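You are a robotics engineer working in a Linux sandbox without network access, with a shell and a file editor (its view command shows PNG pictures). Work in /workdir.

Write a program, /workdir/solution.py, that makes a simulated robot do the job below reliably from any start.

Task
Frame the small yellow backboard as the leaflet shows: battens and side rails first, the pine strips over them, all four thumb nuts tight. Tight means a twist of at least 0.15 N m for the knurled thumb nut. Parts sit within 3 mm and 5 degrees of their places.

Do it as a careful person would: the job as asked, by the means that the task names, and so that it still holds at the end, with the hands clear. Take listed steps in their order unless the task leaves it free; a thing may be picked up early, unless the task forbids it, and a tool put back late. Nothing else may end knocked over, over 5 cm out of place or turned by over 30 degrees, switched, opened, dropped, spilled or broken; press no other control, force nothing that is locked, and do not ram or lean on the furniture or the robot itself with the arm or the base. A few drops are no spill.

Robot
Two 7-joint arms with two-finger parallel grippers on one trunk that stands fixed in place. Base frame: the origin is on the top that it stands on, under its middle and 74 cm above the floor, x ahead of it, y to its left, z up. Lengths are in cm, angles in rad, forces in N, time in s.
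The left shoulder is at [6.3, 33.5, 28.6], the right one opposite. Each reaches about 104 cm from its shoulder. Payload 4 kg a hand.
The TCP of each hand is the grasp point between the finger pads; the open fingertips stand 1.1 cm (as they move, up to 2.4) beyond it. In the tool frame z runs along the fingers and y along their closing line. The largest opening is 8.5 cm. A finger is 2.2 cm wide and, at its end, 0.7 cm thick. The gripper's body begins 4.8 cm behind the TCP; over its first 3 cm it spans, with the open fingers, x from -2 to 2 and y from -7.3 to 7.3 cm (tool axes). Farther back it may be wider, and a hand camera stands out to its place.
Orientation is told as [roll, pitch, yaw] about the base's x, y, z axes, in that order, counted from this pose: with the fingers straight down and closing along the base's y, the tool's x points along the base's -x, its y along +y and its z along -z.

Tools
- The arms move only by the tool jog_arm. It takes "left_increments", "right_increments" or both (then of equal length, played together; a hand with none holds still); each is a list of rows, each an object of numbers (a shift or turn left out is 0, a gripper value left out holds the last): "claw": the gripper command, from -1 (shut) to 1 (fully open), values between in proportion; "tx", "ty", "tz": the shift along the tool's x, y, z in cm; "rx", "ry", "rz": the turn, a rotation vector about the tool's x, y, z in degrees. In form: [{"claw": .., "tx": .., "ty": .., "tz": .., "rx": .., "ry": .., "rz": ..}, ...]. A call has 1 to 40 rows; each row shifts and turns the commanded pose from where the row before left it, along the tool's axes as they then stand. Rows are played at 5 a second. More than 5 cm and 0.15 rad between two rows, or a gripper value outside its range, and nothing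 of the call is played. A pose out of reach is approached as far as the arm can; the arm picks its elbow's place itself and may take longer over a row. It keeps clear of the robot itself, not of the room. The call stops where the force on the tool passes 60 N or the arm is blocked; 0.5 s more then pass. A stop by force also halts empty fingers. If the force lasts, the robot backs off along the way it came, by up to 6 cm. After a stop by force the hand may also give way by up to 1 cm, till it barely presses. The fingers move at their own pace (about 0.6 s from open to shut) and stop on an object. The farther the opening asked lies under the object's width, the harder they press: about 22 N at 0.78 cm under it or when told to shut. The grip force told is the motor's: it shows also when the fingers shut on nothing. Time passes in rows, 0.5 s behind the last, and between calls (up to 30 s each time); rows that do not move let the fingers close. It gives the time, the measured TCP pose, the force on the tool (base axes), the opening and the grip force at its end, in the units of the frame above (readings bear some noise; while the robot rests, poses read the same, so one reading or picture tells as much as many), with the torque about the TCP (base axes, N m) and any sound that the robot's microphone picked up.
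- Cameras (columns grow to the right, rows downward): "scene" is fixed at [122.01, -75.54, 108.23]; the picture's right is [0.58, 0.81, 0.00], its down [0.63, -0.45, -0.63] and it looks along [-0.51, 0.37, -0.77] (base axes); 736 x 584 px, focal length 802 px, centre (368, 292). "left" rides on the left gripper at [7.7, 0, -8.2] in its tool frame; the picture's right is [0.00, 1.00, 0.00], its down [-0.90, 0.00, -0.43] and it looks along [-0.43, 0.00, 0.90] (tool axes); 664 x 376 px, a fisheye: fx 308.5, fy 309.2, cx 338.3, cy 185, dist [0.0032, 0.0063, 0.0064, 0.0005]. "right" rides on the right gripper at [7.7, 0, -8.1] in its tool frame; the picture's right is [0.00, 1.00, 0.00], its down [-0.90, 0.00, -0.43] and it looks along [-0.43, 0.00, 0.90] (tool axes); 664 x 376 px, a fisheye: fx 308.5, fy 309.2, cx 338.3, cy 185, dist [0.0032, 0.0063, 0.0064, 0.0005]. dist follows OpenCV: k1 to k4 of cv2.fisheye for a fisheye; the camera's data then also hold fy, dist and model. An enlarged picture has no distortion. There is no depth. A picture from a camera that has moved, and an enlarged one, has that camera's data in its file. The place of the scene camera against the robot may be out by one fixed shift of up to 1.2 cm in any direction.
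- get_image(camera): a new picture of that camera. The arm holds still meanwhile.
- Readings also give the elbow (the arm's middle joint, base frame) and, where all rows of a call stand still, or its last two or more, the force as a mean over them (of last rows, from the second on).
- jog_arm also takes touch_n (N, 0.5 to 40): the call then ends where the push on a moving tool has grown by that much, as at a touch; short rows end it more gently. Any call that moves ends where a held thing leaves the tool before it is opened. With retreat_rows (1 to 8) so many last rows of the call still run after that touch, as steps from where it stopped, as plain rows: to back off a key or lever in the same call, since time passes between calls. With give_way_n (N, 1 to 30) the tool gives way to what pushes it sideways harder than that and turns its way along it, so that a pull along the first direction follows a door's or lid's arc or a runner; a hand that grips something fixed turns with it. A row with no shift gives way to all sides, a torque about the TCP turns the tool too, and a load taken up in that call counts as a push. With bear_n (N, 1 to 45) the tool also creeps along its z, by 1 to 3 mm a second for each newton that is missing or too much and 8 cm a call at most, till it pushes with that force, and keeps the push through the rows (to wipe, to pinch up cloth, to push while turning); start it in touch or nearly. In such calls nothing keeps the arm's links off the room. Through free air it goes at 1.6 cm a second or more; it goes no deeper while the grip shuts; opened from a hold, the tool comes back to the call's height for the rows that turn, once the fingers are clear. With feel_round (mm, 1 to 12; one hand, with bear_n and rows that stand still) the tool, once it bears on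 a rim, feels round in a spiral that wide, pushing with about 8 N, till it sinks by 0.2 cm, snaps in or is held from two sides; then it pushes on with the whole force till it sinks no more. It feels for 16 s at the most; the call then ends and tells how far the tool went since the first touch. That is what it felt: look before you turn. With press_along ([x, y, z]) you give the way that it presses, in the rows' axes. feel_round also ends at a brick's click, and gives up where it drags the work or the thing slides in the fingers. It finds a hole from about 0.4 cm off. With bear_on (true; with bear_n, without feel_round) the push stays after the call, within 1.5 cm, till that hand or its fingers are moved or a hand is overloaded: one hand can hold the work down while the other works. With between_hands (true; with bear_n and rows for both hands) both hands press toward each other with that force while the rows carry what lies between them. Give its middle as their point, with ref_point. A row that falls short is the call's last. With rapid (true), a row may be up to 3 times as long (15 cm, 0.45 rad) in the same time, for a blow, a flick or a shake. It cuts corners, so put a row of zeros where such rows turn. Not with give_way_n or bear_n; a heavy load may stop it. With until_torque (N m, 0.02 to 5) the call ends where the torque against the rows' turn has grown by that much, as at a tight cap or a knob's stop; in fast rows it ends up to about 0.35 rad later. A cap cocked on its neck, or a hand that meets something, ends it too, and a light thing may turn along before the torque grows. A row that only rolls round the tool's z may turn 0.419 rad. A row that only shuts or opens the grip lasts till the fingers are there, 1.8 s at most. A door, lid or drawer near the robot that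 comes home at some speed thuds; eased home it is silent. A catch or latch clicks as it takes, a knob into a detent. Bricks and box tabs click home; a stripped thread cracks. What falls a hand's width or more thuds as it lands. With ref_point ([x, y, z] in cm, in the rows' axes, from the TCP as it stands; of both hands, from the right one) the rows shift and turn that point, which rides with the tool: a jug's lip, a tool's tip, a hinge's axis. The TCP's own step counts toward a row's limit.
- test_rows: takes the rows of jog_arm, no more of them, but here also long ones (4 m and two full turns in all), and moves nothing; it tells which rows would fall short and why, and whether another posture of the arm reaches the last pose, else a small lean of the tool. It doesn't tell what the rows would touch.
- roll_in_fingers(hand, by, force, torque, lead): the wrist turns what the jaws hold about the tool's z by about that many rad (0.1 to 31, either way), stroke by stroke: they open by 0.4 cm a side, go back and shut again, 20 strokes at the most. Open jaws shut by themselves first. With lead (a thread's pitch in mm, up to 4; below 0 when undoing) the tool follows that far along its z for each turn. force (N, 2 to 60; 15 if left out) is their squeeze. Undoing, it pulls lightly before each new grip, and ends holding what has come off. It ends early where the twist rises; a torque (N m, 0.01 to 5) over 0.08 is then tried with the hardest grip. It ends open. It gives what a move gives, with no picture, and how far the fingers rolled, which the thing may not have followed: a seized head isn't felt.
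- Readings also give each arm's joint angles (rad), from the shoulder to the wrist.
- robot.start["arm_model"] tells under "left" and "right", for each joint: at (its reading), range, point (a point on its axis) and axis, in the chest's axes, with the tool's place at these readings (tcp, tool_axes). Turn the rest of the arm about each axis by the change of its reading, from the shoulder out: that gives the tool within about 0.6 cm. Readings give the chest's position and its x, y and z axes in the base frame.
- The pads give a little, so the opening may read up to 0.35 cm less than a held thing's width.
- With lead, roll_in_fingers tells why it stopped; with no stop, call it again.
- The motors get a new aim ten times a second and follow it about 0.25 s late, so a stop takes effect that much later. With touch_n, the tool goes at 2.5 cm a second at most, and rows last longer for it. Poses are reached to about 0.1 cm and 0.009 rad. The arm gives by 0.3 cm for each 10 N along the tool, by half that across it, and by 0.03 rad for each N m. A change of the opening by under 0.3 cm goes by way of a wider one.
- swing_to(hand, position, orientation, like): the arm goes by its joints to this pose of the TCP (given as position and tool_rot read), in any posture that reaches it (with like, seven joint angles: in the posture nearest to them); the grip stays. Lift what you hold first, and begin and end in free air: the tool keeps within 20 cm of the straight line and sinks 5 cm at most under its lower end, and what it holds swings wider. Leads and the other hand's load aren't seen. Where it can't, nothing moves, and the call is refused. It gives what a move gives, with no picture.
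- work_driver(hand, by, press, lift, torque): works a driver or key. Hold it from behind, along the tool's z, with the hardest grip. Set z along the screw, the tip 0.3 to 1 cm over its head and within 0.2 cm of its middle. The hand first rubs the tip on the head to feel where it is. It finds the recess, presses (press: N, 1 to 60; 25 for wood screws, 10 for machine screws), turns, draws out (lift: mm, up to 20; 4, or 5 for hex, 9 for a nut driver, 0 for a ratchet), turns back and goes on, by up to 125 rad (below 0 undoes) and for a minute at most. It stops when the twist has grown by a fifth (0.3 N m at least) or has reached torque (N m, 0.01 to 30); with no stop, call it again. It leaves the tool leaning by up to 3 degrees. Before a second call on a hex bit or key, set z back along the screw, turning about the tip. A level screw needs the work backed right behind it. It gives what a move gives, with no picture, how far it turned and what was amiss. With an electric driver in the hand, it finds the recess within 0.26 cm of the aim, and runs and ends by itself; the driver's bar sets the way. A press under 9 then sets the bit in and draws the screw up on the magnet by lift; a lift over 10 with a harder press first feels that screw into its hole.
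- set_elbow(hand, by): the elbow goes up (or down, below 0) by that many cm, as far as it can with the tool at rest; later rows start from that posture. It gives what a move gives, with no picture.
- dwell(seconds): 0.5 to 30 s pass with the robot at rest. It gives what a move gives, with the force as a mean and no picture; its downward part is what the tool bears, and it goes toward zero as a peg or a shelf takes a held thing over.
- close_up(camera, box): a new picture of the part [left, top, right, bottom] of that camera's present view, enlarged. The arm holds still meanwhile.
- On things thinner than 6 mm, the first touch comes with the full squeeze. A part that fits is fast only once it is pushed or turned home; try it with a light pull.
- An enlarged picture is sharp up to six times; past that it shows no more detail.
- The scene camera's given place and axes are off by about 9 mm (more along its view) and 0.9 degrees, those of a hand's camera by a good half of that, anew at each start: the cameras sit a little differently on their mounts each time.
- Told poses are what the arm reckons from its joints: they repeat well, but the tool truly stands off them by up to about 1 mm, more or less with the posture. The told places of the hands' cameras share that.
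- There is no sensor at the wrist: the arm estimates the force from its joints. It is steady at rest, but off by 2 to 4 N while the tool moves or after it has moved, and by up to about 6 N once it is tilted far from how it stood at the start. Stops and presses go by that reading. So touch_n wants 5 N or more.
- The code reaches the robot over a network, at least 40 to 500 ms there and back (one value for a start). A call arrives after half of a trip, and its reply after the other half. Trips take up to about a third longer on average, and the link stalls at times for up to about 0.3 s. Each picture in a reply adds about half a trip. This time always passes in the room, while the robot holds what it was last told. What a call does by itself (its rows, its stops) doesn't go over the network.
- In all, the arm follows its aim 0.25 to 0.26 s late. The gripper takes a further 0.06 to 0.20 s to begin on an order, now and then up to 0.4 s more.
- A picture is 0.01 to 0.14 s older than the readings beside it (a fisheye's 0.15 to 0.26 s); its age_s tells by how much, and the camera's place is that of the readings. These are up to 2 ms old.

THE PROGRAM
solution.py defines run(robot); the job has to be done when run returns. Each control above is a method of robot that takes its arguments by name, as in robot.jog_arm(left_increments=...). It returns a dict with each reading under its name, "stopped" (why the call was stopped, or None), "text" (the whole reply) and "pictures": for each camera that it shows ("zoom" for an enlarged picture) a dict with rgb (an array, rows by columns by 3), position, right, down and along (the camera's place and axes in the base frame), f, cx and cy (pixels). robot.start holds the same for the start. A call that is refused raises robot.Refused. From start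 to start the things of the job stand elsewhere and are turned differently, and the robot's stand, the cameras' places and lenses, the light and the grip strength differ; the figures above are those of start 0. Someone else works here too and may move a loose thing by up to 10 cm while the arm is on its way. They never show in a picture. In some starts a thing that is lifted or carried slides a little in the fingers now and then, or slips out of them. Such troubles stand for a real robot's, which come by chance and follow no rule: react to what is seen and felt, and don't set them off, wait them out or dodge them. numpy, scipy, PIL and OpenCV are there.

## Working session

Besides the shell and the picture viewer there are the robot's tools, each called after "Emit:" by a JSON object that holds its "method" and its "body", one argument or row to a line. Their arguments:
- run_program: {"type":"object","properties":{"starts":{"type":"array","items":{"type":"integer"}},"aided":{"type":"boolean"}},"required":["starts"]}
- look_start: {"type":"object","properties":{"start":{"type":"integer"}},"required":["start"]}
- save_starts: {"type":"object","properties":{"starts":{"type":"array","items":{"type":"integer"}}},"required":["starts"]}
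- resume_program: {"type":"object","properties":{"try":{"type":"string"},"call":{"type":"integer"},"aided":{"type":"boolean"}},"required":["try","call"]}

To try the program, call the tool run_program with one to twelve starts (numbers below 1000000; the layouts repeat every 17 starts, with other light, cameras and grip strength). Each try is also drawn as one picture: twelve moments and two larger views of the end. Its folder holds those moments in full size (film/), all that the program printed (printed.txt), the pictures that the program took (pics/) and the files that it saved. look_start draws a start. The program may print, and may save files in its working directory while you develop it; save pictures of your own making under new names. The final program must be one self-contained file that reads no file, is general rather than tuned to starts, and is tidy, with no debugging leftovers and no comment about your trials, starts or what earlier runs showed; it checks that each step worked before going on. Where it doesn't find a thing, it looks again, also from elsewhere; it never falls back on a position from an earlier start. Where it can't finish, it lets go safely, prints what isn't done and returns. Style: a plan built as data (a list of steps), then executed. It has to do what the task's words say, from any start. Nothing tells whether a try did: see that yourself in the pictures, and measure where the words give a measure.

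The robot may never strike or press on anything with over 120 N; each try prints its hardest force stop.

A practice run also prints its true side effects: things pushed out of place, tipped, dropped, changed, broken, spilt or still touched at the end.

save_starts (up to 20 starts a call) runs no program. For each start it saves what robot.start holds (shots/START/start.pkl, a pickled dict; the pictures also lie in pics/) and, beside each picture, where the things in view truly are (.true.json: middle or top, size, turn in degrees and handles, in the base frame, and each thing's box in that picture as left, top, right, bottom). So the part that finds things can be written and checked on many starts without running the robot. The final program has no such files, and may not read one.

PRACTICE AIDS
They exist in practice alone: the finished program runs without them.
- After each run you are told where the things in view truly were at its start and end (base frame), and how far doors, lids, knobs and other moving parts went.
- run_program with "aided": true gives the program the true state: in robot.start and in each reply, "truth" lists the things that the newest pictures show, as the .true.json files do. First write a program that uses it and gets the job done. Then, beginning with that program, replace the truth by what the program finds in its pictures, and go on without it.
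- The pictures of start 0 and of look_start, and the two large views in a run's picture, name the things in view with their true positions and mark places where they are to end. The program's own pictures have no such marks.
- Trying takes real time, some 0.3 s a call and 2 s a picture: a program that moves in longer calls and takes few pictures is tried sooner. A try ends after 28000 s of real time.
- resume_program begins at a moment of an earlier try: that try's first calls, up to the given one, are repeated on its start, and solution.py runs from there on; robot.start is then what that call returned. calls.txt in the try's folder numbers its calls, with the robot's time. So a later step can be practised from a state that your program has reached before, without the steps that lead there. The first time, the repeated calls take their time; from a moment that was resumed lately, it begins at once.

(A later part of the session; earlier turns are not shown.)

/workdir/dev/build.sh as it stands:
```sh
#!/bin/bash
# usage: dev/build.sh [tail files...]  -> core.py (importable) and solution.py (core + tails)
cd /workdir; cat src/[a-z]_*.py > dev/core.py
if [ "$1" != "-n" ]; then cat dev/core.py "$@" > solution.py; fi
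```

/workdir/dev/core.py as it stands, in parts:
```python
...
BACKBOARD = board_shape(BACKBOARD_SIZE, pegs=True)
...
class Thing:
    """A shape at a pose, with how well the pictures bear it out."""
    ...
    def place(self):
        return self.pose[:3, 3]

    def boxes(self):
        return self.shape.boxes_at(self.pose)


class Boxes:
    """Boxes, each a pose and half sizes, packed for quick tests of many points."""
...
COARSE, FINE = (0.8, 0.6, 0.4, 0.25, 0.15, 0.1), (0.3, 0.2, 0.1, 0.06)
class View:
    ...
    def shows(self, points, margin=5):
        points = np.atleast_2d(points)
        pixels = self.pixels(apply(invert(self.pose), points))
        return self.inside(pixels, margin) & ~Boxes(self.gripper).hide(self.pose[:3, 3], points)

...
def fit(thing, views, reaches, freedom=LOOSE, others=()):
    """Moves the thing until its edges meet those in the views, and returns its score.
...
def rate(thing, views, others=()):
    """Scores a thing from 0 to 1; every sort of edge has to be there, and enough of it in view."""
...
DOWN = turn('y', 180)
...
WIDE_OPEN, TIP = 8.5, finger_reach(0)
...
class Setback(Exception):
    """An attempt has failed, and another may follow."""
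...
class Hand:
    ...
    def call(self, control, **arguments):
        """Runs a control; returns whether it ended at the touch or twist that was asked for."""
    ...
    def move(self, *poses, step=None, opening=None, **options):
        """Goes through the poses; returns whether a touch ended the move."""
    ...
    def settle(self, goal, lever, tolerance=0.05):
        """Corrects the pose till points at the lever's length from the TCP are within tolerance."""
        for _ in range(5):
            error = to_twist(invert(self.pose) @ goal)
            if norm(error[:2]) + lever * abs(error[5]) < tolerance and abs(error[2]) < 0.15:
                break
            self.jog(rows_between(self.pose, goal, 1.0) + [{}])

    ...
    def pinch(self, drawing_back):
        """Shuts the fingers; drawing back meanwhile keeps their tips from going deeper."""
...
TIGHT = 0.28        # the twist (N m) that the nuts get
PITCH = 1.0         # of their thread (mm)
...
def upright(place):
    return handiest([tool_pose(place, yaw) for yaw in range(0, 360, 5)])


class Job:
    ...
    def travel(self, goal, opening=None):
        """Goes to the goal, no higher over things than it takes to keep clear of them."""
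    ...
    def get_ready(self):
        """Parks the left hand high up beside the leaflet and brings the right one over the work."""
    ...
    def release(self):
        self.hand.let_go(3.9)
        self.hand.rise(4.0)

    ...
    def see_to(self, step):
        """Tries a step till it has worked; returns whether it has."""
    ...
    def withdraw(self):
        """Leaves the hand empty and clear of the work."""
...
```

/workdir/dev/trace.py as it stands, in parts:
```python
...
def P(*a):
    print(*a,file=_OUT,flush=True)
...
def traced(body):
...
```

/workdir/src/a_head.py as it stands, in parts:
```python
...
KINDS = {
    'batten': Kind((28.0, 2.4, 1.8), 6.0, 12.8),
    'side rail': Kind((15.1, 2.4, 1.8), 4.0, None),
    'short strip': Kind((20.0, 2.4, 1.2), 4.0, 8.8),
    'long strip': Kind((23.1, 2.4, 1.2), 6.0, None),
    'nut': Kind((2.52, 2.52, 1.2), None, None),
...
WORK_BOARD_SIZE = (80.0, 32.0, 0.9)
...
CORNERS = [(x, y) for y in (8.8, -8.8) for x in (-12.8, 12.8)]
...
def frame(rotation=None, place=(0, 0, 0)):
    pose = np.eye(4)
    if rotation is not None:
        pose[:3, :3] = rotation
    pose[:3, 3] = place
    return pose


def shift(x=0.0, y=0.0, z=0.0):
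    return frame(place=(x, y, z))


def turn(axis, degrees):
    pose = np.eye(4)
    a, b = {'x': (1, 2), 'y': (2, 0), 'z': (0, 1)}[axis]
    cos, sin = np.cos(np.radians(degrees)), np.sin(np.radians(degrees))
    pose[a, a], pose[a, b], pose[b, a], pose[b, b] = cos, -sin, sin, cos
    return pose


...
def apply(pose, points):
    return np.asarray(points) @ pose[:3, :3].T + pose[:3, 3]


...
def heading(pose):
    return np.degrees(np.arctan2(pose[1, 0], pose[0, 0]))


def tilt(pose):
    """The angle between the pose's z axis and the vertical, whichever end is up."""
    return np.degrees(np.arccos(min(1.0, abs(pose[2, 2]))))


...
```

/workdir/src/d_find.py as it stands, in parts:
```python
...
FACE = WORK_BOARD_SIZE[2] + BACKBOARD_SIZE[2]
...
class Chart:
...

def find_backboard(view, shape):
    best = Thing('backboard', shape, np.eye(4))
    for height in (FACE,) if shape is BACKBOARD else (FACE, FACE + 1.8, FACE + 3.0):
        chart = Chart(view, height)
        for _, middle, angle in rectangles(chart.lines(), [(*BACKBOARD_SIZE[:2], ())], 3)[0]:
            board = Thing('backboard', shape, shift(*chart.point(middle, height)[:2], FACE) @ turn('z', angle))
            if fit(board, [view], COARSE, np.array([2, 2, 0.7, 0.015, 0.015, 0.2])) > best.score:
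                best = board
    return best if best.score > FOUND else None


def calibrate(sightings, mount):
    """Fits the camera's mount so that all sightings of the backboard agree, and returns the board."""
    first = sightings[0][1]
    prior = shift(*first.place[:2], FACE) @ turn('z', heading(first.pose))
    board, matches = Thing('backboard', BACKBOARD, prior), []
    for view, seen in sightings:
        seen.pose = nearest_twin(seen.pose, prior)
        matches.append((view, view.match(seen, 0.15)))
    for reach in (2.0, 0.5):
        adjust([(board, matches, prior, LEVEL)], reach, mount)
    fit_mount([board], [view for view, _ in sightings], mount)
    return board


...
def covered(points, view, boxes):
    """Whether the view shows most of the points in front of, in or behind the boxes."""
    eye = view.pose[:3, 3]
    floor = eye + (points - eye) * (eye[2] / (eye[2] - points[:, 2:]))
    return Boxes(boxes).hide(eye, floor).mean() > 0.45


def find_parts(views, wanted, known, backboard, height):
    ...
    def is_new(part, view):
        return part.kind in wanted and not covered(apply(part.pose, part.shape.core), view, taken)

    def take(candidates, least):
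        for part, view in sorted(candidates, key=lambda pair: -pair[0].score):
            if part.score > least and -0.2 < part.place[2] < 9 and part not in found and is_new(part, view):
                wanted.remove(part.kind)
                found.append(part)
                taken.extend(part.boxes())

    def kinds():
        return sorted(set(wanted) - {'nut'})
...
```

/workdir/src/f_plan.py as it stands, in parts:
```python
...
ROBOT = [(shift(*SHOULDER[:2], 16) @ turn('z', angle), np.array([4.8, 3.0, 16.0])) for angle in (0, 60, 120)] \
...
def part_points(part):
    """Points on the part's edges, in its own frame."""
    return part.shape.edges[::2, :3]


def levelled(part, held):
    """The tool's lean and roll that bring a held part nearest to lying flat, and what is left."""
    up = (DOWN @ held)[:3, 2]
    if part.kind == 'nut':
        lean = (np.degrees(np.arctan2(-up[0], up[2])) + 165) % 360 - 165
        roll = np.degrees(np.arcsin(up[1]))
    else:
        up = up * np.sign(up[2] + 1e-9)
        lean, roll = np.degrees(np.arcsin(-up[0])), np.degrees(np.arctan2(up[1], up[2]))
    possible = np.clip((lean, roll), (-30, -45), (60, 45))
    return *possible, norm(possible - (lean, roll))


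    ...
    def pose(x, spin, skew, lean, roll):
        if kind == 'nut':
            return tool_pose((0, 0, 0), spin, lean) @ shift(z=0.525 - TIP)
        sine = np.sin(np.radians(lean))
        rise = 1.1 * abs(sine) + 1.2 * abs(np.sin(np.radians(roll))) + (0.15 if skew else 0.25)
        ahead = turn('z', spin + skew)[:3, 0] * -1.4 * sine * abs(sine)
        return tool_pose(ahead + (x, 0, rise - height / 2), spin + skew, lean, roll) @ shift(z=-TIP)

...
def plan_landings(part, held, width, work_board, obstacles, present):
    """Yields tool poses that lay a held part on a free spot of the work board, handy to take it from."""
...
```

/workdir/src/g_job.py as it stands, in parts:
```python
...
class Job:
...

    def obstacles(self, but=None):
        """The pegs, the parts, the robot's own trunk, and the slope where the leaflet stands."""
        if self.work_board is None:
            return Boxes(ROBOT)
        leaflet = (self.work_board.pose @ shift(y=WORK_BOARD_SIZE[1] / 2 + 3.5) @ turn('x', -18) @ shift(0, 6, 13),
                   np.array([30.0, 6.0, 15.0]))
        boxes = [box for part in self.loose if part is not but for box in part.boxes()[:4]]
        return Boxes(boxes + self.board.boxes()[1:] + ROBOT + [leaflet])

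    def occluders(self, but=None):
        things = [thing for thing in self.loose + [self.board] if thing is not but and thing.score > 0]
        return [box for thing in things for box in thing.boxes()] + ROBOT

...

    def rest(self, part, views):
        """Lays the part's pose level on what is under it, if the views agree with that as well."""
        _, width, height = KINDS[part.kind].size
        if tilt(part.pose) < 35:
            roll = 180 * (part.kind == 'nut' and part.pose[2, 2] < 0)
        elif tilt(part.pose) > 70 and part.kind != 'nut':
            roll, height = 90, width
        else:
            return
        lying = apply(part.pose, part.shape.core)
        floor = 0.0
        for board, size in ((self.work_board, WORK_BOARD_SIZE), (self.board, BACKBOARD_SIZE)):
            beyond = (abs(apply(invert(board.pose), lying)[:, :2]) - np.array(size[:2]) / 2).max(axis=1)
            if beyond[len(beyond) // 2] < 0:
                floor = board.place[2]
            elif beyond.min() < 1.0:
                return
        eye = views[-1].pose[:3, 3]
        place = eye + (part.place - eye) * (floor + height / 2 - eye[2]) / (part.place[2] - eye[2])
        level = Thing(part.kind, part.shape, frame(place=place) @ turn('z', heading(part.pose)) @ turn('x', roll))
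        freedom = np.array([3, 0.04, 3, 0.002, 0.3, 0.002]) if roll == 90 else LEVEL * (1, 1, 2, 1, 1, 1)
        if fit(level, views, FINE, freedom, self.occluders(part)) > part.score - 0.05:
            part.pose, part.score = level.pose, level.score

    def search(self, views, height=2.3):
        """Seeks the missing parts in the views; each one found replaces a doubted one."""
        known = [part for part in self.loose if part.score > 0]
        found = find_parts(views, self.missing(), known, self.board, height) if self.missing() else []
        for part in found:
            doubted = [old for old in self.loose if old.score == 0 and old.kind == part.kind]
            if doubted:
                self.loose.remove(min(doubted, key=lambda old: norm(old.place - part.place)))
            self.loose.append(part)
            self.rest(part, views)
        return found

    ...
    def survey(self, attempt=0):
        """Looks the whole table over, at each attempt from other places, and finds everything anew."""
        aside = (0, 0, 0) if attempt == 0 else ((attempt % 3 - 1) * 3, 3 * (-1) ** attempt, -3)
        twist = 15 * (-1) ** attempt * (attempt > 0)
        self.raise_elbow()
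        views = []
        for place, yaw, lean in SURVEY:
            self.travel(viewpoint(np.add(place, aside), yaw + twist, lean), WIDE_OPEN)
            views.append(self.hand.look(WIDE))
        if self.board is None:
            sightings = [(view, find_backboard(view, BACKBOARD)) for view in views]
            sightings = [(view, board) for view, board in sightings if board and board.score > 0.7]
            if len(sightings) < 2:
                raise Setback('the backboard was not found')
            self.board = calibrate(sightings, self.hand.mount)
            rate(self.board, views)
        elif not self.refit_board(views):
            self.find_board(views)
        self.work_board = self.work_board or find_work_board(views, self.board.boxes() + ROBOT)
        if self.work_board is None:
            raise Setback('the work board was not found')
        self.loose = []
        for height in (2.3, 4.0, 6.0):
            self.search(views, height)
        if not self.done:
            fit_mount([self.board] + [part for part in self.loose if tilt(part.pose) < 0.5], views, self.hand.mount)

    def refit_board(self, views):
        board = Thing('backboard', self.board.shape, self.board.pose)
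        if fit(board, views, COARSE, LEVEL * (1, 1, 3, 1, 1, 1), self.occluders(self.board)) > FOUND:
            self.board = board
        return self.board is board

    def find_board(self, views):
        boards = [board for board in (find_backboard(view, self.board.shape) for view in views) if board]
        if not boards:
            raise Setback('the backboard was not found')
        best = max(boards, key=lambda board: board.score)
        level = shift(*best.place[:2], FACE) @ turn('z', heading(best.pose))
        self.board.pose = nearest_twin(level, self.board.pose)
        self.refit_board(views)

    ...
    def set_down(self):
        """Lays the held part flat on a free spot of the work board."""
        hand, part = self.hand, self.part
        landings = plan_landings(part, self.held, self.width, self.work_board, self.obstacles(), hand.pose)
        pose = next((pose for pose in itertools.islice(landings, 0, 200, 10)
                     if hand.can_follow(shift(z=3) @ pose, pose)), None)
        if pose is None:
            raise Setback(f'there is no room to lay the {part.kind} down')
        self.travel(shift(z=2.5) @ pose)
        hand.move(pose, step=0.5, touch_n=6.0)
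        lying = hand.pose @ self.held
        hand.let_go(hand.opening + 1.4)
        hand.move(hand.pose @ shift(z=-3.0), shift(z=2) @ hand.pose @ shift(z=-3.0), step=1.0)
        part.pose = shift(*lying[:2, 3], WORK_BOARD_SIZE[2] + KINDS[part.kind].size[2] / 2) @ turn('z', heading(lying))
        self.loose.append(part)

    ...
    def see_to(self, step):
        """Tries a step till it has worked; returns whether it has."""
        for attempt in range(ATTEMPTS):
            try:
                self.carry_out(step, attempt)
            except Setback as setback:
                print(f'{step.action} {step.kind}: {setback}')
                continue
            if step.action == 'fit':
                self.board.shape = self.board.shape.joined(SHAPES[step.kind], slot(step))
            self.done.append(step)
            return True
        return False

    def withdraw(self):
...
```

View /tmp/m.png

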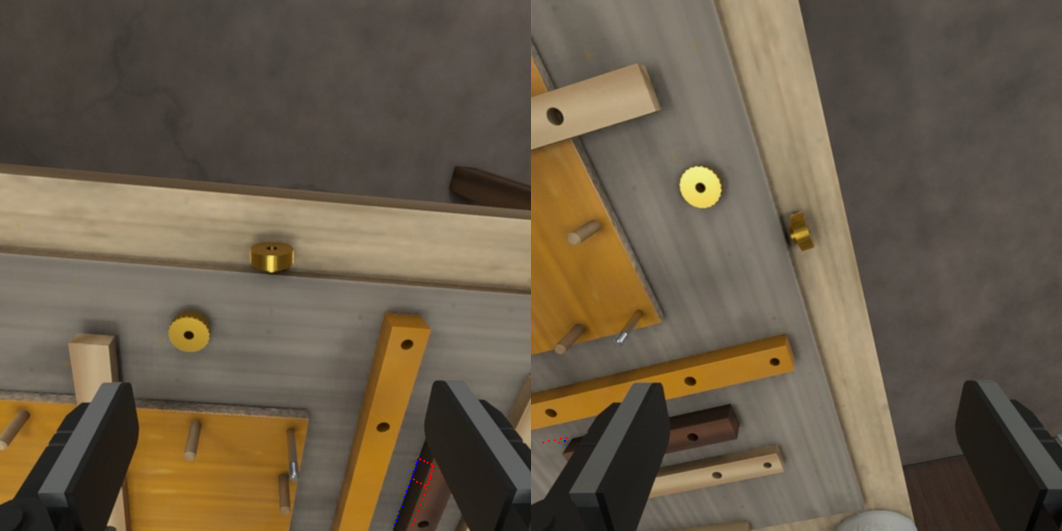

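```bash
cd /workdir; python3 - <<'E'
import re
def sub(f,a,b):
    s=open(f).read(); assert s.count(a)==1,(f,a,s.count(a)); open(f,'w').write(s.replace(a,b))
sub('src/d_find.py','''def find_backboard(view, shape):
    best = Thing('backboard', shape, np.eye(4))
    for height in (FACE,) if shape is BACKBOARD else (FACE, FACE + 1.8, FACE + 3.0):
''','''def find_backboard(view, shape, heights):
    """The backboard, if the view shows its outline at one of the heights."""
    best = Thing('backboard', shape, np.eye(4))
    for height in heights:
''')
sub('src/d_find.py','''        return part.kind in wanted and not covered(apply(part.pose, part.shape.core), view, taken)

    def take(candidates, least):
        for part, view in sorted(candidates, key=lambda pair: -pair[0].score):
            if part.score > least and -0.2 < part.place[2] < 9 and part not in found and is_new(part, view):
''','''        return part.kind in wanted and not covered(apply(part.pose, part.shape.core), view, taken)

    def is_plain(part):
        core = apply(part.pose, part.shape.core)
        return -0.2 < part.place[2] < 9 and np.any([view.shows(core) for view in views], axis=0).mean() > 0.6

    def take(candidates, least):
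        for part, view in sorted(candidates, key=lambda pair: -pair[0].score):
            if part.score > least and part not in found and is_new(part, view) and is_plain(part):
''')
sub('src/g_job.py','''            sightings = [(view, find_backboard(view, BACKBOARD)) for view in views]
            sightings = [(view, board) for view, board in sightings if board and board.score > 0.7]
            if len(sightings) < 2:
                raise Setback('the backboard was not found')
            self.board = calibrate(sightings, self.hand.mount)
            rate(self.board, views)
        elif''','''            self.calibrate(views)
        elif''')
sub('src/g_job.py','''    def refit_board(self, views):''','''    def calibrate(self, views):
        """Finds the backboard, and from several sightings of it, how the camera really sits."""
        sightings = {}
        for error in (0, -1, 1, -2, 2):
            for view in views:
                board = view not in sightings and find_backboard(view, BACKBOARD, [FACE + error])
                if board and board.score > 0.68:
                    sightings[view] = board
            if len(sightings) >= 3:
                break
        if len(sightings) < 2:
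            raise Setback('the backboard was not found')
        self.board = agree(list(sightings.items()), self.hand.mount)
        rate(self.board, views)

    def refit_board(self, views):''')
sub('src/d_find.py','def calibrate(sightings, mount):','def agree(sightings, mount):')
sub('src/g_job.py','''        boards = [board for board in (find_backboard(view, self.board.shape) for view in views) if board]
''','''        boards = [find_backboard(view, self.board.shape, FACE + np.array([0, 1.8, 3.0])) for view in views]
        boards = [board for board in boards if board]
''')
sub('src/f_plan.py','''    up = (DOWN @ held)[:3, 2]
    if part.kind == 'nut':
        lean = (np.degrees(np.arctan2(-up[0], up[2])) + 165) % 360 - 165
        roll = np.degrees(np.arcsin(up[1]))
    else:
        up = up * np.sign(up[2] + 1e-9)
        lean, roll = np.degrees(np.arcsin(-up[0])), np.degrees(np.arctan2(up[1], up[2]))
''','''    along, _, up = (DOWN @ held)[:3, :3].T
    if part.kind == 'nut':
        lean = (np.degrees(np.arctan2(-up[0], up[2])) + 165) % 360 - 165
        roll = np.degrees(np.arcsin(up[1]))
    else:
        roll = np.degrees(np.arctan(up[1] / (up[2] + 1e-9)))
        along = turn('x', np.clip(roll, -45, 45))[:3, :3] @ along
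        lean = np.degrees(np.arctan(along[2] / along[0]))
''')
sub('src/g_job.py','''        landings = plan_landings(part, self.held, self.width, self.work_board, self.obstacles(), hand.pose)
''','''        obstacles = self.obstacles(extra=self.board.boxes()[:1])
        landings = plan_landings(part, self.held, self.width, self.work_board, obstacles, hand.pose)
''')
sub('src/g_job.py','def obstacles(self, but=None):','def obstacles(self, but=None, extra=()):')
sub('src/g_job.py','return Boxes(boxes + self.board.boxes()[1:] + ROBOT + [leaflet])','return Boxes([*boxes, *self.board.boxes()[1:], *ROBOT, leaflet, *extra])')
sub('src/g_job.py','''    def rest(self, part, views):
        """Lays the part's pose level on what is under it, if the views agree with that as well."""
        _, width, height = KINDS[part.kind].size
''','''    def rest(self, part, views):
        """Moves the part along the line of sight till it touches the surface that it is nearest to."""
        lowest = apply(part.pose, part_points(part))[:, 2].min()
        if lowest < FACE + 0.45 and not self.lay_level(part, views):
            floor = min((0, WORK_BOARD_SIZE[2], FACE), key=lambda height: abs(height - lowest))
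            sight = part.place - np.mean([view.pose[:3, 3] for view in views], axis=0)
            part.pose = frame(place=sight * (floor - lowest) / sight[2] * (1, 1, 1)) @ part.pose

    def lay_level(self, part, views):
        """Lays the part's pose level on what is under it; returns whether the views agree with that."""
        _, width, height = KINDS[part.kind].size
''')
s=open('src/g_job.py').read()
s=s.replace(" * (floor - lowest) / sight[2] * (1, 1, 1))"," * (floor - lowest) / sight[2])")
a=s.index("    def lay_level"); b=s.index("    def search(")
t=s[a:b].replace("            return\n","            return False\n").replace('''        if fit(level, views, FINE, freedom, self.occluders(part)) > part.score - 0.05:
            part.pose, part.score = level.pose, level.score
''','''        if fit(level, views, FINE, freedom, self.occluders(part)) > part.score - 0.05:
            part.pose, part.score = level.pose, level.score
        return part.pose is level.pose
''')
open('src/g_job.py','w').write(s[:a]+t+s[b:])
E
sed -n '/def rest/,/def search/p' src/g_job.py; cat dev/t4.py
```

```text
    def rest(self, part, views):
        """Moves the part along the line of sight till it touches the surface that it is nearest to."""
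        lowest = apply(part.pose, part_points(part))[:, 2].min()
        if lowest < FACE + 0.45 and not self.lay_level(part, views):
            floor = min((0, WORK_BOARD_SIZE[2], FACE), key=lambda height: abs(height - lowest))
            sight = part.place - np.mean([view.pose[:3, 3] for view in views], axis=0)
            part.pose = frame(place=sight * (floor - lowest) / sight[2]) @ part.pose

    def lay_level(self, part, views):
        """Lays the part's pose level on what is under it; returns whether the views agree with that."""
        _, width, height = KINDS[part.kind].size
        if tilt(part.pose) < 35:
            roll = 180 * (part.kind == 'nut' and part.pose[2, 2] < 0)
        elif tilt(part.pose) > 70 and part.kind != 'nut':
            roll, height = 90, width
        else:
            return False
        lying = apply(part.pose, part.shape.core)
        floor = 0.0
        for board, size in ((self.work_board, WORK_BOARD_SIZE), (self.board, BACKBOARD_SIZE)):
            beyond = (abs(apply(invert(board.pose), lying)[:, :2]) - np.array(size[:2]) / 2).max(axis=1)
            if beyond[len(beyond) // 2] < 0:
                floor = board.place[2]
            elif beyond.min() < 1.0:
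                return False
        eye = views[-1].pose[:3, 3]
        place = eye + (part.place - eye) * (floor + height / 2 - eye[2]) / (part.place[2] - eye[2])
        level = Thing(part.kind, part.shape, frame(place=place) @ turn('z', heading(part.pose)) @ turn('x', roll))
        freedom = np.array([3, 0.04, 3, 0.002, 0.3, 0.002]) if roll == 90 else LEVEL * (1, 1, 2, 1, 1, 1)
        if fit(level, views, FINE, freedom, self.occluders(part)) > part.score - 0.05:
            part.pose, part.score = level.pose, level.score
        return part.pose is level.pose

    def search(self, views, height=2.3):
from off import *
class R: start={}
for s in [int(a) for a in sys.argv[1:]] or range(17):
    T=truth(s); j=Job(R()); 
    for k,c,y,t in T:
        if k=='backboard': j.board=Thing(k,BACKBOARD,shift(*c[:2],1.8)@turn('z',y),1)
        elif k=='work': j.work_board=Thing(k,WORK_BOARD,shift(*c[:2],.9)@turn('z',y),1)
    for k,c,y,t in T:
        if k in SHAPES:
            opts=[frame(place=c)@turn('z',y)@turn('x',t),frame(place=c)@turn('z',y)@turn('x',-t)] if k!='nut' else [frame(place=c)@turn('z',a)@turn('x',t) for a in (0,-90)]
            if 0<t<10 and k!='nut': opts=[frame(place=c)@turn('z',y)@turn('y',a)@turn('x',b) for a in np.arange(-t,t+.1,.5) for b in (-1,1)*np.array(np.sqrt(t*t-a*a))]
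            P=max(opts,key=lambda P:j.supports().clearance(apply(P,SHAPES[k].edges[:,:3])))
            j.loose.append(Thing(k,SHAPES[k],P,1))
    now=tool_pose((52,-20,25),150); o=f'L{s}'; t0=time.time()
    for st in PLAN[:12]:
        j.hand.readings={'right_position':now[:3,3],'right_tool_rot':[0,0,2.6]}
        try: p=j.choose(st)
        except Setback: p=None
        if p is None: o+=f' [{st.kind} NONE]'; continue
        g=next(plan_grasps(p,j.supports(),j.obstacles(p),now)); j.loose.remove(p)
        q=posture(g.pose)[0]
        if not is_handy(p,g.held) or g.cost>2:
            L=next(plan_landings(p,g.held,g.width,j.work_board,j.obstacles(),g.pose),None)
            sk=(heading(g.pose@g.held)-heading(p.pose)+90)%180-90
            o+=f' {p.kind[:2]}({p.place[0]:.0f} c{g.cost:.1f} x{norm(g.held[:2,3]):.0f} y{q[3]+q[1]:.0f} l{q[4]:.0f} r{q[5]:.0f} sk{sk:.0f} o{g.opening}>'+('None' if L is None else '%.0f,%.0f'%tuple((L@g.held)[:2,3]))+')'
        elif g.cost>1: o+=f' {p.kind[:2]}(D c{g.cost:.1f} o{g.opening})'
        j.board.shape=j.board.shape.joined(p.shape,slot(st))
    print(o,'%.0fs'%(time.time()-t0),flush=True)
```

```bash
cd /workdir; python3 - <<'E'
def sub(f,a,b):
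    s=open(f).read(); assert s.count(a)==1,(f,a,s.count(a)); open(f,'w').write(s.replace(a,b))
sub('src/g_job.py','if lowest < FACE + 0.45 and not self.lay_level(part, views):','if not self.lay_level(part, views) and lowest < FACE + 0.45:')
sub('dev/t4.py',"j.work_board,j.obstacles(),g.pose)","j.work_board,j.obstacles(extra=j.board.boxes()[:1]),g.pose)")
sub('dev/t4.py',"'%.0f,%.0f'%tuple((L@g.held)[:2,3]))","'%.0f,%.0f,%.1f T%.0f'%(*(L@g.held)[:3,3],tilt(L@g.held)))")
E
dev/build.sh -n; cd dev; python3 t4.py 2 3 5 7 9 11 12 14 15 2>&1 | cut -c1-700
```

```text
L2 sh(82 c4.1 x0 y90 l-0 r-10 sk0 o4.2>74,-18,1.6 T0) lo(10 c9.0 x0 y266 l-20 r-0 sk-5 o3.2>24,-10,2.5 T47) lo(92 c12.1 x7 y149 l48 r-11 sk49 o7.6>74,-20,1.6 T0) 3s
L3 sh(82 c4.1 x0 y90 l-0 r-10 sk0 o4.2>74,-18,1.6 T0) lo(88 c7.8 x1 y241 l40 r0 sk-40 o6.8>74,-18,1.6 T0) nu(42 c2.8 x0 y90 l-31 r0 sk0 o4.3>42,-30,1.6 T0) nu(62 c4.5 x0 y90 l-30 r0 sk0 o4.3>75,-30,2.0 T0) 0s
L5 si(D c1.6 o3.1) sh(84 c3.4 x0 y251 l30 r0 sk0 o4.2>74,-20,1.6 T0) lo(91 c7.2 x1 y239 l50 r0 sk-30 o5.8>74,-20,1.6 T0) lo(11 c9.6 x0 y228 l-9 r11 sk-44 o6.8>24,-10,1.6 T0) nu(29 c3.2 x0 y120 l-10 r0 sk0 o4.3>34,-28,1.6 T0) 2s
L7 sh(83 c4.1 x0 y89 l-0 r-10 sk0 o4.2>74,-22,1.6 T0) lo(9 c4.2 x0 y265 l-20 r-10 sk-3 o4.2>28,-14,1.6 T0) lo(92 c8.6 x3 y212 l53 r-17 sk-29 o5.8>74,-18,1.6 T0) nu(47 c4.1 x0 y90 l-33 r0 sk0 o3.2>48,-30,1.6 T0) nu(42 c4.4 x0 y90 l-30 r0 sk0 o4.3>34,-28,2.0 T0) 0s
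L9 sh(82 c4.1 x0 y90 l-0 r-10 sk0 o4.2>74,-18,1.6 T0) lo(11 c4.1 x0 y255 l-19 r5 sk-3 o4.2>24,-10,1.6 T0) lo(93 c5.0 x1 y227 l36 r4 sk-6 o4.2>74,-18,1.6 T0) nu(63 c2.7 x0 y270 l37 r0 sk0 o4.3>63,-30,1.6 T0) nu(28 c3.2 x0 y135 l-10 r0 sk0 o4.3>34,-28,1.6 T0) nu(47 c4.4 x0 y90 l-30 r0 sk0 o4.3>34,-28,2.0 T0) 1s
L11 sh(86 c5.9 x0 y83 l-20 r-10 sk-13 o4.0>74,-20,1.6 T0) lo(D c1.0 o4.2) lo(90 c7.6 x1 y241 l60 r0 sk-30 o5.8>74,-20,1.6 T0) nu(11 c4.1 x0 y180 l55 r0 sk0 o4.3>18,-6,1.6 T0) 0s
L12 sh(82 c4.1 x0 y90 l-0 r-10 sk0 o4.2>74,-18,1.6 T0) lo(D c1.0 o4.2) lo(90 c6.0 x1 y251 l50 r10 sk-13 o4.4>74,-18,1.6 T0) nu(12 c4.3 x0 y210 l-20 r0 sk0 o4.3>18,-6,1.6 T0) 0s
L14 si(D c1.0 o3.6) sh(83 c4.1 x0 y92 l-0 r-10 sk0 o4.2>74,-22,1.6 T0) lo(D c1.0 o4.2) lo(89 c6.8 x1 y240 l40 r0 sk-30 o5.8>33,-15,1.6 T0) nu(64 c2.8 x0 y90 l-26 r0 sk0 o4.3>63,-31,1.6 T0) nu(24 c4.3 x0 y135 l-20 r0 sk0 o4.3>34,-28,1.6 T0) 1s
L15 sh(96 c11.4 x1 y168 l53 r4 sk55 o8.5>73,-21,1.6 T0) lo(17 c3.4 x2 y270 l-20 r0 sk0 o4.2>29,-15,1.6 T0) lo(88 c7.2 x1 y247 l50 r0 sk-30 o5.8>33,-18,1.6 T0) nu(40 c2.8 x0 y90 l-24 r0 sk0 o4.3>39,-31,1.6 T0) 0s
```

```bash
cd /workdir
cat > dev/x3.py <<'E'
FULL=globals().get('FULL',1)
_rd=Job.run_down; _sg=Job.sight
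def _short(self,step):
    if CORNERS.index((step.x,step.y))<FULL: return _rd(self,step)
    self.hand.holding=False
    self.hand.call('roll_in_fingers',hand='right',by=3,force=15,torque=TIGHT,lead=PITCH); self.release()
def _sight(self,step):
    p,g=_sg(self,step)
    if step.kind=='nut' and p is not None and CORNERS.index((step.x,step.y))>=FULL: g=0
    return p,g
Job.run_down=_short; Job.sight=_sight
PLAN=PLAN[:12+FULL]
def _measure(job):
    step=PLAN[8]; nut,_=job.sight(step); h=job.hand
    pose=upright(nut.place+(0,0,TIP-0.3)); job.travel(shift(z=2.5)@pose,4.2); h.settle(shift(z=2.5)@pose,0,0.1); h.move(pose,step=0.6)
    for grip in (0,1):
        P('MEASURE grip',grip)
        if grip: h.pinch(False)
        for d in [1]*4+[-1]*10+[-3]*5+([3]*12 if grip else []):
            h.robot.r.jog_arm(right_increments=[{'rz':d},{}]); r=h.robot.r.jog_arm(right_increments=[{},{},{}]); _N[0]+=2; h.readings.update(r)
            print('%d:%.1f/%.2f'%(d,heading(h.pose@DOWN),r['right_moment'][2]),end=' ',file=_OUT)
        P('')
    job.release()
def _body(robot):
    job=Job(robot); job.get_ready()
    ok=all(job.see_to(step) for step in PLAN)
    if ok and FULL: _measure(job)
    job.withdraw(); print('done',len(job.done))
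run=traced(_body)
E
dev/build.sh dev/trace.py dev/x3.py; python3 -c "import solution"
```

```text
(no output)
```

Emit:
{"method": "run_program", "body": {
  "starts": [57,53,58,60]
}}

```text
start 57: the program ran to its end; ended at 744 s after 335 calls; force stops 0; side effects: none; picture: runs/013_start57/film.png
truly, at the start (base frame, cm): small yellow backboard middle [52.0, -12.5, 3.4], turned 0.0 degrees; yellow frame batten middle [33.0, -17.0, 1.8], turned 90.0 degrees; yellow frame batten middle [71.0, -17.0, 1.8], turned 90.0 degrees; brown side rail middle [27.5, -17.0, 1.8], turned 90.0 degrees; brown side rail middle [76.6, -24.6, 1.8], turned -98.0 degrees; short pine cover strip middle [22.8, -20.1, 1.5], turned 96.0 degrees; short pine cover strip middle [82.0, -17.0, 1.5], turned 90.0 degrees; long pine cover strip middle [14.0, -9.1, 1.5], turned -102.0 degrees; long pine cover strip middle [98.5, -14.4, 0.6], turned 100.0 degrees; knurled thumb nut middle [43.6, -30.8, 1.5], turned 104.0 degrees; knurled thumb nut middle [36.7, -35.7, 0.6], turned 128.0 degrees; knurled thumb nut middle [69.1, -36.0, 0.6], turned 5.0 degrees; knurled thumb nut middle [54.8, -32.1, 1.5], turned 161.0 degrees; picture frame leaflet middle [58.9, 14.4, 13.3], turned -6.0 degrees; frame work board middle [52.0, -17.0, 0.5], turned 0.0 degrees
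truly, at the end (base frame, cm): small yellow backboard middle [51.9, -12.5, 3.4], turned 0.0 degrees; yellow frame batten middle [52.0, -21.3, 2.7], turned 0.0 degrees; yellow frame batten middle [52.0, -3.7, 2.7], turned -180.0 degrees; brown side rail middle [39.2, -12.6, 2.7], turned -90.0 degrees; brown side rail middle [64.8, -12.5, 2.7], turned -90.0 degrees; short pine cover strip middle [39.1, -12.6, 4.2], turned 90.0 degrees; short pine cover strip middle [64.8, -12.5, 4.2], turned 90.0 degrees; long pine cover strip middle [52.0, -3.7, 4.2], turned 180.0 degrees; long pine cover strip middle [51.9, -21.3, 4.2], turned 0.0 degrees; knurled thumb nut middle [39.1, -3.7, 5.4], turned 69.0 degrees; knurled thumb nut middle [39.1, -21.3, 6.0], turned 2.0 degrees; knurled thumb nut middle [69.1, -36.0, 0.6], turned 5.0 degrees; knurled thumb nut middle [64.7, -3.7, 5.9], turned 8.0 degrees; frame work board middle [52.0, -17.0, 0.5], turned 0.0 degrees; picture frame leaflet middle [58.9, 14.4, 13.3], turned -6.0 degrees
fit nut: the arm fell short
fit nut: the arm fell short
fit nut: the arm fell short
fit nut: the arm fell short
fit nut: the arm fell short
fit nut: the arm fell short
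fit nut: the arm fell short
withdrawing: the arm fell short
withdrawing: the arm fell short
withdrawing: the arm fell short
done 10

start 53: the program ran to its end; ended at 568 s after 364 calls; force stops 0; side effects: none; picture: runs/013_start53/film.png
truly, at the start (base frame, cm): small yellow backboard middle [52.0, -12.5, 3.4], turned 0.0 degrees; yellow frame batten middle [33.0, -17.0, 1.8], turned 90.0 degrees; yellow frame batten middle [71.0, -17.0, 1.8], turned 90.0 degrees; brown side rail middle [27.5, -17.0, 1.8], turned 90.0 degrees; brown side rail middle [76.2, -18.5, 1.8], turned 95.0 degrees; short pine cover strip middle [22.0, -17.0, 1.5], turned 90.0 degrees; short pine cover strip middle [82.0, -17.0, 1.5], turned 90.0 degrees; long pine cover strip middle [10.4, -15.2, 1.2], turned -89.0 degrees; long pine cover strip middle [92.4, -14.3, 1.4], turned -74.0 degrees; knurled thumb nut middle [39.1, -35.7, 0.6], turned 124.0 degrees; knurled thumb nut middle [32.4, -35.2, 0.6], turned -121.0 degrees; knurled thumb nut middle [67.3, -35.7, 0.6], turned 120.0 degrees; knurled thumb nut middle [61.3, -30.5, 1.5], turned 83.0 degrees; picture frame leaflet middle [58.5, 14.6, 13.3], turned 5.0 degrees; frame work board middle [52.0, -17.0, 0.5], turned 0.0 degrees
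truly, at the end (base frame, cm): small yellow backboard middle [52.0, -12.6, 3.4], turned 0.0 degrees; yellow frame batten middle [52.0, -21.4, 2.7], turned 0.0 degrees; yellow frame batten middle [52.1, -3.8, 2.7], turned -180.0 degrees; brown side rail middle [39.2, -12.6, 2.7], turned -90.0 degrees; brown side rail middle [64.9, -12.6, 2.7], turned 90.0 degrees; short pine cover strip middle [39.2, -12.6, 4.2], turned 90.0 degrees; short pine cover strip middle [68.6, -14.0, 1.5], turned 90.0 degrees; long pine cover strip middle [10.4, -15.2, 1.2], turned -89.0 degrees; long pine cover strip middle [92.5, -14.3, 1.4], turned -74.0 degrees; knurled thumb nut middle [39.1, -35.7, 0.6], turned 124.0 degrees; knurled thumb nut middle [32.4, -35.2, 0.6], turned -121.0 degrees; knurled thumb nut middle [67.3, -35.7, 0.6], turned 120.0 degrees; knurled thumb nut middle [61.3, -30.5, 1.5], turned 83.0 degrees; frame work board middle [52.0, -17.0, 0.5], turned 0.0 degrees; picture frame leaflet middle [58.5, 14.6, 13.3], turned 5.0 degrees
fit side rail: the part slipped out of the fingers
fit short strip: the part slipped out of the fingers
fit short strip: the part slipped out of the fingers
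fit short strip: no short strip can be taken
fit short strip: no short strip can be taken
fit short strip: no short strip can be taken
fit short strip: no short strip can be taken
fit short strip: no short strip can be taken
done 5

start 58: the program ran to its end; ended at 1234 s after 701 calls; force stops 0; side effects: none; picture: runs/013_start58/film.png
truly, at the start (base frame, cm): small yellow backboard middle [52.0, -12.5, 3.4], turned 0.0 degrees; yellow frame batten middle [33.0, -17.0, 1.8], turned 90.0 degrees; yellow frame batten middle [71.0, -17.0, 1.8], turned 90.0 degrees; brown side rail middle [27.5, -17.0, 1.8], turned 90.0 degrees; brown side rail middle [76.5, -17.0, 1.8], turned 90.0 degrees; short pine cover strip middle [22.0, -17.0, 1.5], turned 90.0 degrees; short pine cover strip middle [83.3, -22.7, 1.5], turned 89.0 degrees; long pine cover strip middle [8.8, -13.1, 0.6], turned 85.0 degrees; long pine cover strip middle [92.5, -13.8, 1.4], turned 76.0 degrees; knurled thumb nut middle [46.6, -33.7, 1.1], turned -173.0 degrees; knurled thumb nut middle [41.8, -34.2, 1.2], turned -175.0 degrees; knurled thumb nut middle [67.6, -35.5, 0.6], turned -90.0 degrees; knurled thumb nut middle [62.5, -32.0, 1.5], turned -55.0 degrees; picture frame leaflet middle [57.4, 15.7, 13.3], turned -11.0 degrees; frame work board middle [52.0, -17.0, 0.5], turned 0.0 degrees
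truly, at the end (base frame, cm): small yellow backboard middle [52.0, -12.2, 3.4], turned 3.0 degrees; yellow frame batten middle [52.4, -21.0, 2.7], turned 3.0 degrees; yellow frame batten middle [51.5, -3.4, 2.7], turned -177.0 degrees; brown side rail middle [39.2, -12.9, 2.7], turned -87.0 degrees; brown side rail middle [64.8, -11.5, 2.7], turned 93.0 degrees; short pine cover strip middle [39.2, -12.9, 4.2], turned 94.0 degrees; short pine cover strip middle [64.8, -11.5, 4.2], turned 93.0 degrees; long pine cover strip middle [51.5, -3.4, 4.2], turned 3.0 degrees; long pine cover strip middle [52.5, -20.9, 4.2], turned -177.0 degrees; knurled thumb nut middle [39.7, -21.7, 6.0], turned -84.0 degrees; knurled thumb nut middle [65.3, -20.3, 5.9], turned 129.0 degrees; knurled thumb nut middle [64.3, -2.7, 5.9], turned 142.0 degrees; knurled thumb nut middle [38.7, -4.1, 5.4], turned 118.0 degrees; frame work board middle [52.0, -17.0, 0.5], turned 0.0 degrees; picture frame leaflet middle [57.4, 15.7, 13.3], turned -11.0 degrees
fit batten: the part slipped out of the fingers
fit side rail: the part slipped out of the fingers
fit long strip: stopped in row 24 (right hand): the arm was blocked (hand on the other arm); the commanded pose is now the measured one
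fit long strip: the part slipped out of the fingers
fit nut: the part slipped out of the fingers
done 13

start 60: the program ran to its end; ended at 611 s after 312 calls; force stops 0; side effects: pressed on the robot itself with the arm or base; pressed on wallx- with the arm or base; picture: runs/013_start60/film.png
truly, at the start (base frame, cm): small yellow backboard middle [52.0, -12.5, 3.4], turned 0.0 degrees; yellow frame batten middle [33.0, -17.0, 1.8], turned 90.0 degrees; yellow frame batten middle [71.0, -17.0, 1.8], turned 90.0 degrees; brown side rail middle [27.5, -17.0, 1.8], turned 90.0 degrees; brown side rail middle [76.8, -23.1, 1.8], turned -100.0 degrees; short pine cover strip middle [22.0, -17.0, 1.5], turned 90.0 degrees; short pine cover strip middle [82.0, -17.0, 1.5], turned 90.0 degrees; long pine cover strip middle [11.3, -14.9, 1.3], turned -100.0 degrees; long pine cover strip middle [93.0, -25.2, 1.4], turned 51.0 degrees; knurled thumb nut middle [46.7, -34.2, 1.2], turned -176.0 degrees; knurled thumb nut middle [27.7, -29.0, 1.5], turned -117.0 degrees; knurled thumb nut middle [70.9, -36.2, 0.6], turned 175.0 degrees; knurled thumb nut middle [62.9, -33.7, 1.1], turned 101.0 degrees; picture frame leaflet middle [44.9, 13.1, 13.3], turned 1.0 degrees; frame work board middle [52.0, -17.0, 0.5], turned 0.0 degrees
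truly, at the end (base frame, cm): small yellow backboard middle [52.0, -12.5, 3.4], turned 0.0 degrees; yellow frame batten middle [52.0, -21.3, 2.7], turned 0.0 degrees; yellow frame batten middle [52.1, -3.7, 2.7], turned 180.0 degrees; brown side rail middle [39.2, -12.5, 2.7], turned -91.0 degrees; brown side rail middle [64.8, -12.6, 2.7], turned -90.0 degrees; short pine cover strip middle [39.2, -12.5, 4.2], turned 90.0 degrees; short pine cover strip middle [64.8, -12.5, 4.2], turned 90.0 degrees; long pine cover strip middle [11.3, -14.9, 1.3], turned -100.0 degrees; long pine cover strip middle [93.0, -25.2, 1.4], turned 51.0 degrees; knurled thumb nut middle [46.7, -34.2, 1.2], turned -176.0 degrees; knurled thumb nut middle [27.7, -29.0, 1.5], turned -117.0 degrees; knurled thumb nut middle [70.9, -36.2, 0.6], turned 175.0 degrees; knurled thumb nut middle [62.9, -33.7, 1.1], turned 100.0 degrees; picture frame leaflet middle [44.9, 13.1, 13.3], turned 1.0 degrees
fit long strip: the fingers missed the long strip
fit long strip: the fingers missed the long strip
fit long strip: stopped in row 26 (left hand): the arm was blocked (hand on the other arm); the commanded pose is now the measured one
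fit long strip: the fingers missed the long strip
fit long strip: stopped in row 4 (right hand): the arm was blocked (forearm on the other arm); the commanded pose is now the measured one
fit long strip: the arm fell short
fit long strip: the arm fell short
withdrawing: the arm fell short
withdrawing: the arm fell short
withdrawing: the arm fell short
done 6
```

```bash
cd /workdir; grep -n -E "===|!!" runs/013_start57/out.txt | cut -c1-150 | head -40; n=$(grep -n "fell short" runs/013_start57/out.txt | head -1 | cut -d: -f1); grep -n -m1 "!!" runs/013_start57/out.txt
```

```text
4:=== STEP 0 fit batten attempt 0 after call 3
76:=== STEP 1 fit batten attempt 0 after call 49
108:=== STEP 2 fit side rail attempt 0 after call 71
142:=== STEP 3 fit side rail attempt 0 after call 95
174:=== STEP 4 fit short strip attempt 0 after call 117
208:=== STEP 5 fit short strip attempt 0 after call 141
240:=== STEP 6 fit long strip attempt 0 after call 163
272:=== STEP 7 fit long strip attempt 0 after call 185
332:=== STEP 8 fit nut attempt 0 after call 231
379:=== STEP 9 fit nut attempt 0 after call 268
416:=== STEP 10 fit nut attempt 0 after call 295
446: !! overlook the arm fell short
447: !! sight the arm fell short
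448: !! carry_out the arm fell short
449:=== STEP 10 fit nut attempt 1 after call 317
452: !! overlook the arm fell short
453: !! sight the arm fell short
454: !! carry_out the arm fell short
455:=== STEP 10 fit nut attempt 2 after call 319
458: !! overlook the arm fell short
459: !! sight the arm fell short
460: !! carry_out the arm fell short
461:=== STEP 10 fit nut attempt 3 after call 321
464: !! overlook the arm fell short
465: !! sight the arm fell short
466: !! carry_out the arm fell short
467:=== STEP 10 fit nut attempt 4 after call 323
470: !! overlook the arm fell short
471: !! sight the arm fell short
472: !! carry_out the arm fell short
473:=== STEP 10 fit nut attempt 5 after call 325
476: !! overlook the arm fell short
477: !! sight the arm fell short
478: !! carry_out the arm fell short
479:=== STEP 10 fit nut attempt 6 after call 327
482: !! overlook the arm fell short
483: !! sight the arm fell short
484: !! carry_out the arm fell short
446: !! overlook the arm fell short
```

```bash
cd /workdir; grep -n -E "===|!! c" runs/013_start60/out.txt | cut -c1-150 | head -40; grep -A3 MEASURE runs/013_start58/out.txt | cut -c1-900
```

```text
4:=== STEP 0 fit batten attempt 0 after call 3
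75:=== STEP 1 fit batten attempt 0 after call 48
107:=== STEP 2 fit side rail attempt 0 after call 70
139:=== STEP 3 fit side rail attempt 0 after call 92
172:=== STEP 4 fit short strip attempt 0 after call 115
204:=== STEP 5 fit short strip attempt 0 after call 137
236:=== STEP 6 fit long strip attempt 0 after call 159
248: !! carry_out the fingers missed the long strip
249:=== STEP 6 fit long strip attempt 1 after call 167
302: !! carry_out the fingers missed the long strip
303:=== STEP 6 fit long strip attempt 2 after call 204
345: !! carry_out stopped in row 26 (left hand): the arm was blocked (hand on the other arm); the commanded pose is now the measured one
346:=== STEP 6 fit long strip attempt 3 after call 232
397: !! carry_out the fingers missed the long strip
398:=== STEP 6 fit long strip attempt 4 after call 267
447: !! carry_out stopped in row 4 (right hand): the arm was blocked (forearm on the other arm); the commanded pose is now the measured one
448:=== STEP 6 fit long strip attempt 5 after call 302
453: !! carry_out the arm fell short
454:=== STEP 6 fit long strip attempt 6 after call 304
459: !! carry_out the arm fell short
MEASURE grip 0
1:169.4/0.12 1:168.4/0.08 1:167.4/0.08 1:166.0/0.14 -1:167.4/0.02 -1:168.3/-0.07 -1:169.3/0.03 -1:170.3/-0.04 -1:171.3/0.02 -1:172.3/0.08 -1:173.3/-0.04 -1:174.3/-0.01 -1:175.3/0.09 -1:176.3/0.05 -3:179.2/-0.02 -3:-178.0/-0.07 -3:-174.8/0.11 -3:-171.9/0.10 -3:-168.7/-0.05 
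MEASURE grip 1
   #634 jog_2  [38.8,-4.19,7.52] yaw191.5 l-0.1 r-0.1 d45 F[1.,-2.,0.] Mz0.06 o2.32 q[0.5,0.6,-0.3,1.9,0.2,0.7,-0.7] t1157/1774 stops so far: 1
1:-169.3/0.19 1:-170.5/0.11 1:-171.2/0.26 1:-172.4/0.21 -1:-171.7/0.09 -1:-170.6/-0.01 -1:-170.0/-0.15 -1:-169.1/-0.08 -1:-167.9/-0.14 -1:-167.0/-0.05 -1:-166.1/-0.19 -1:-165.0/-0.09 -1:-164.2/-0.20 -1:-163.2/-0.12 -3:-159.9/-0.14 -3:-156.8/-0.30 -3:-154.1/-0.15 -3:-151.0/0.06 -3:-147.8/0.03 3:-150.7/-0.15 3:-153.6/0.01 3:-156.7/0.14 3:-159.5/0.00 3:-162.3/0.29 3:-165.4/0.27 3:-168.3/0.26 3:-171.3/0.24 3:-174.1/0.16 3:-177.1/0.46 3:179.6/0.23 3:176.6/0.27 
   #697 jog_2  [38.78,-4.18,7.49] yaw176.1 l-0.0 r0.0 d45 F[-1.,0.,0.] Mz0.07 o3.91 q[0.6,0.6,-0.2,1.9,0.2,0.7,-0.9] t1227/2035 stops so far: 1
```

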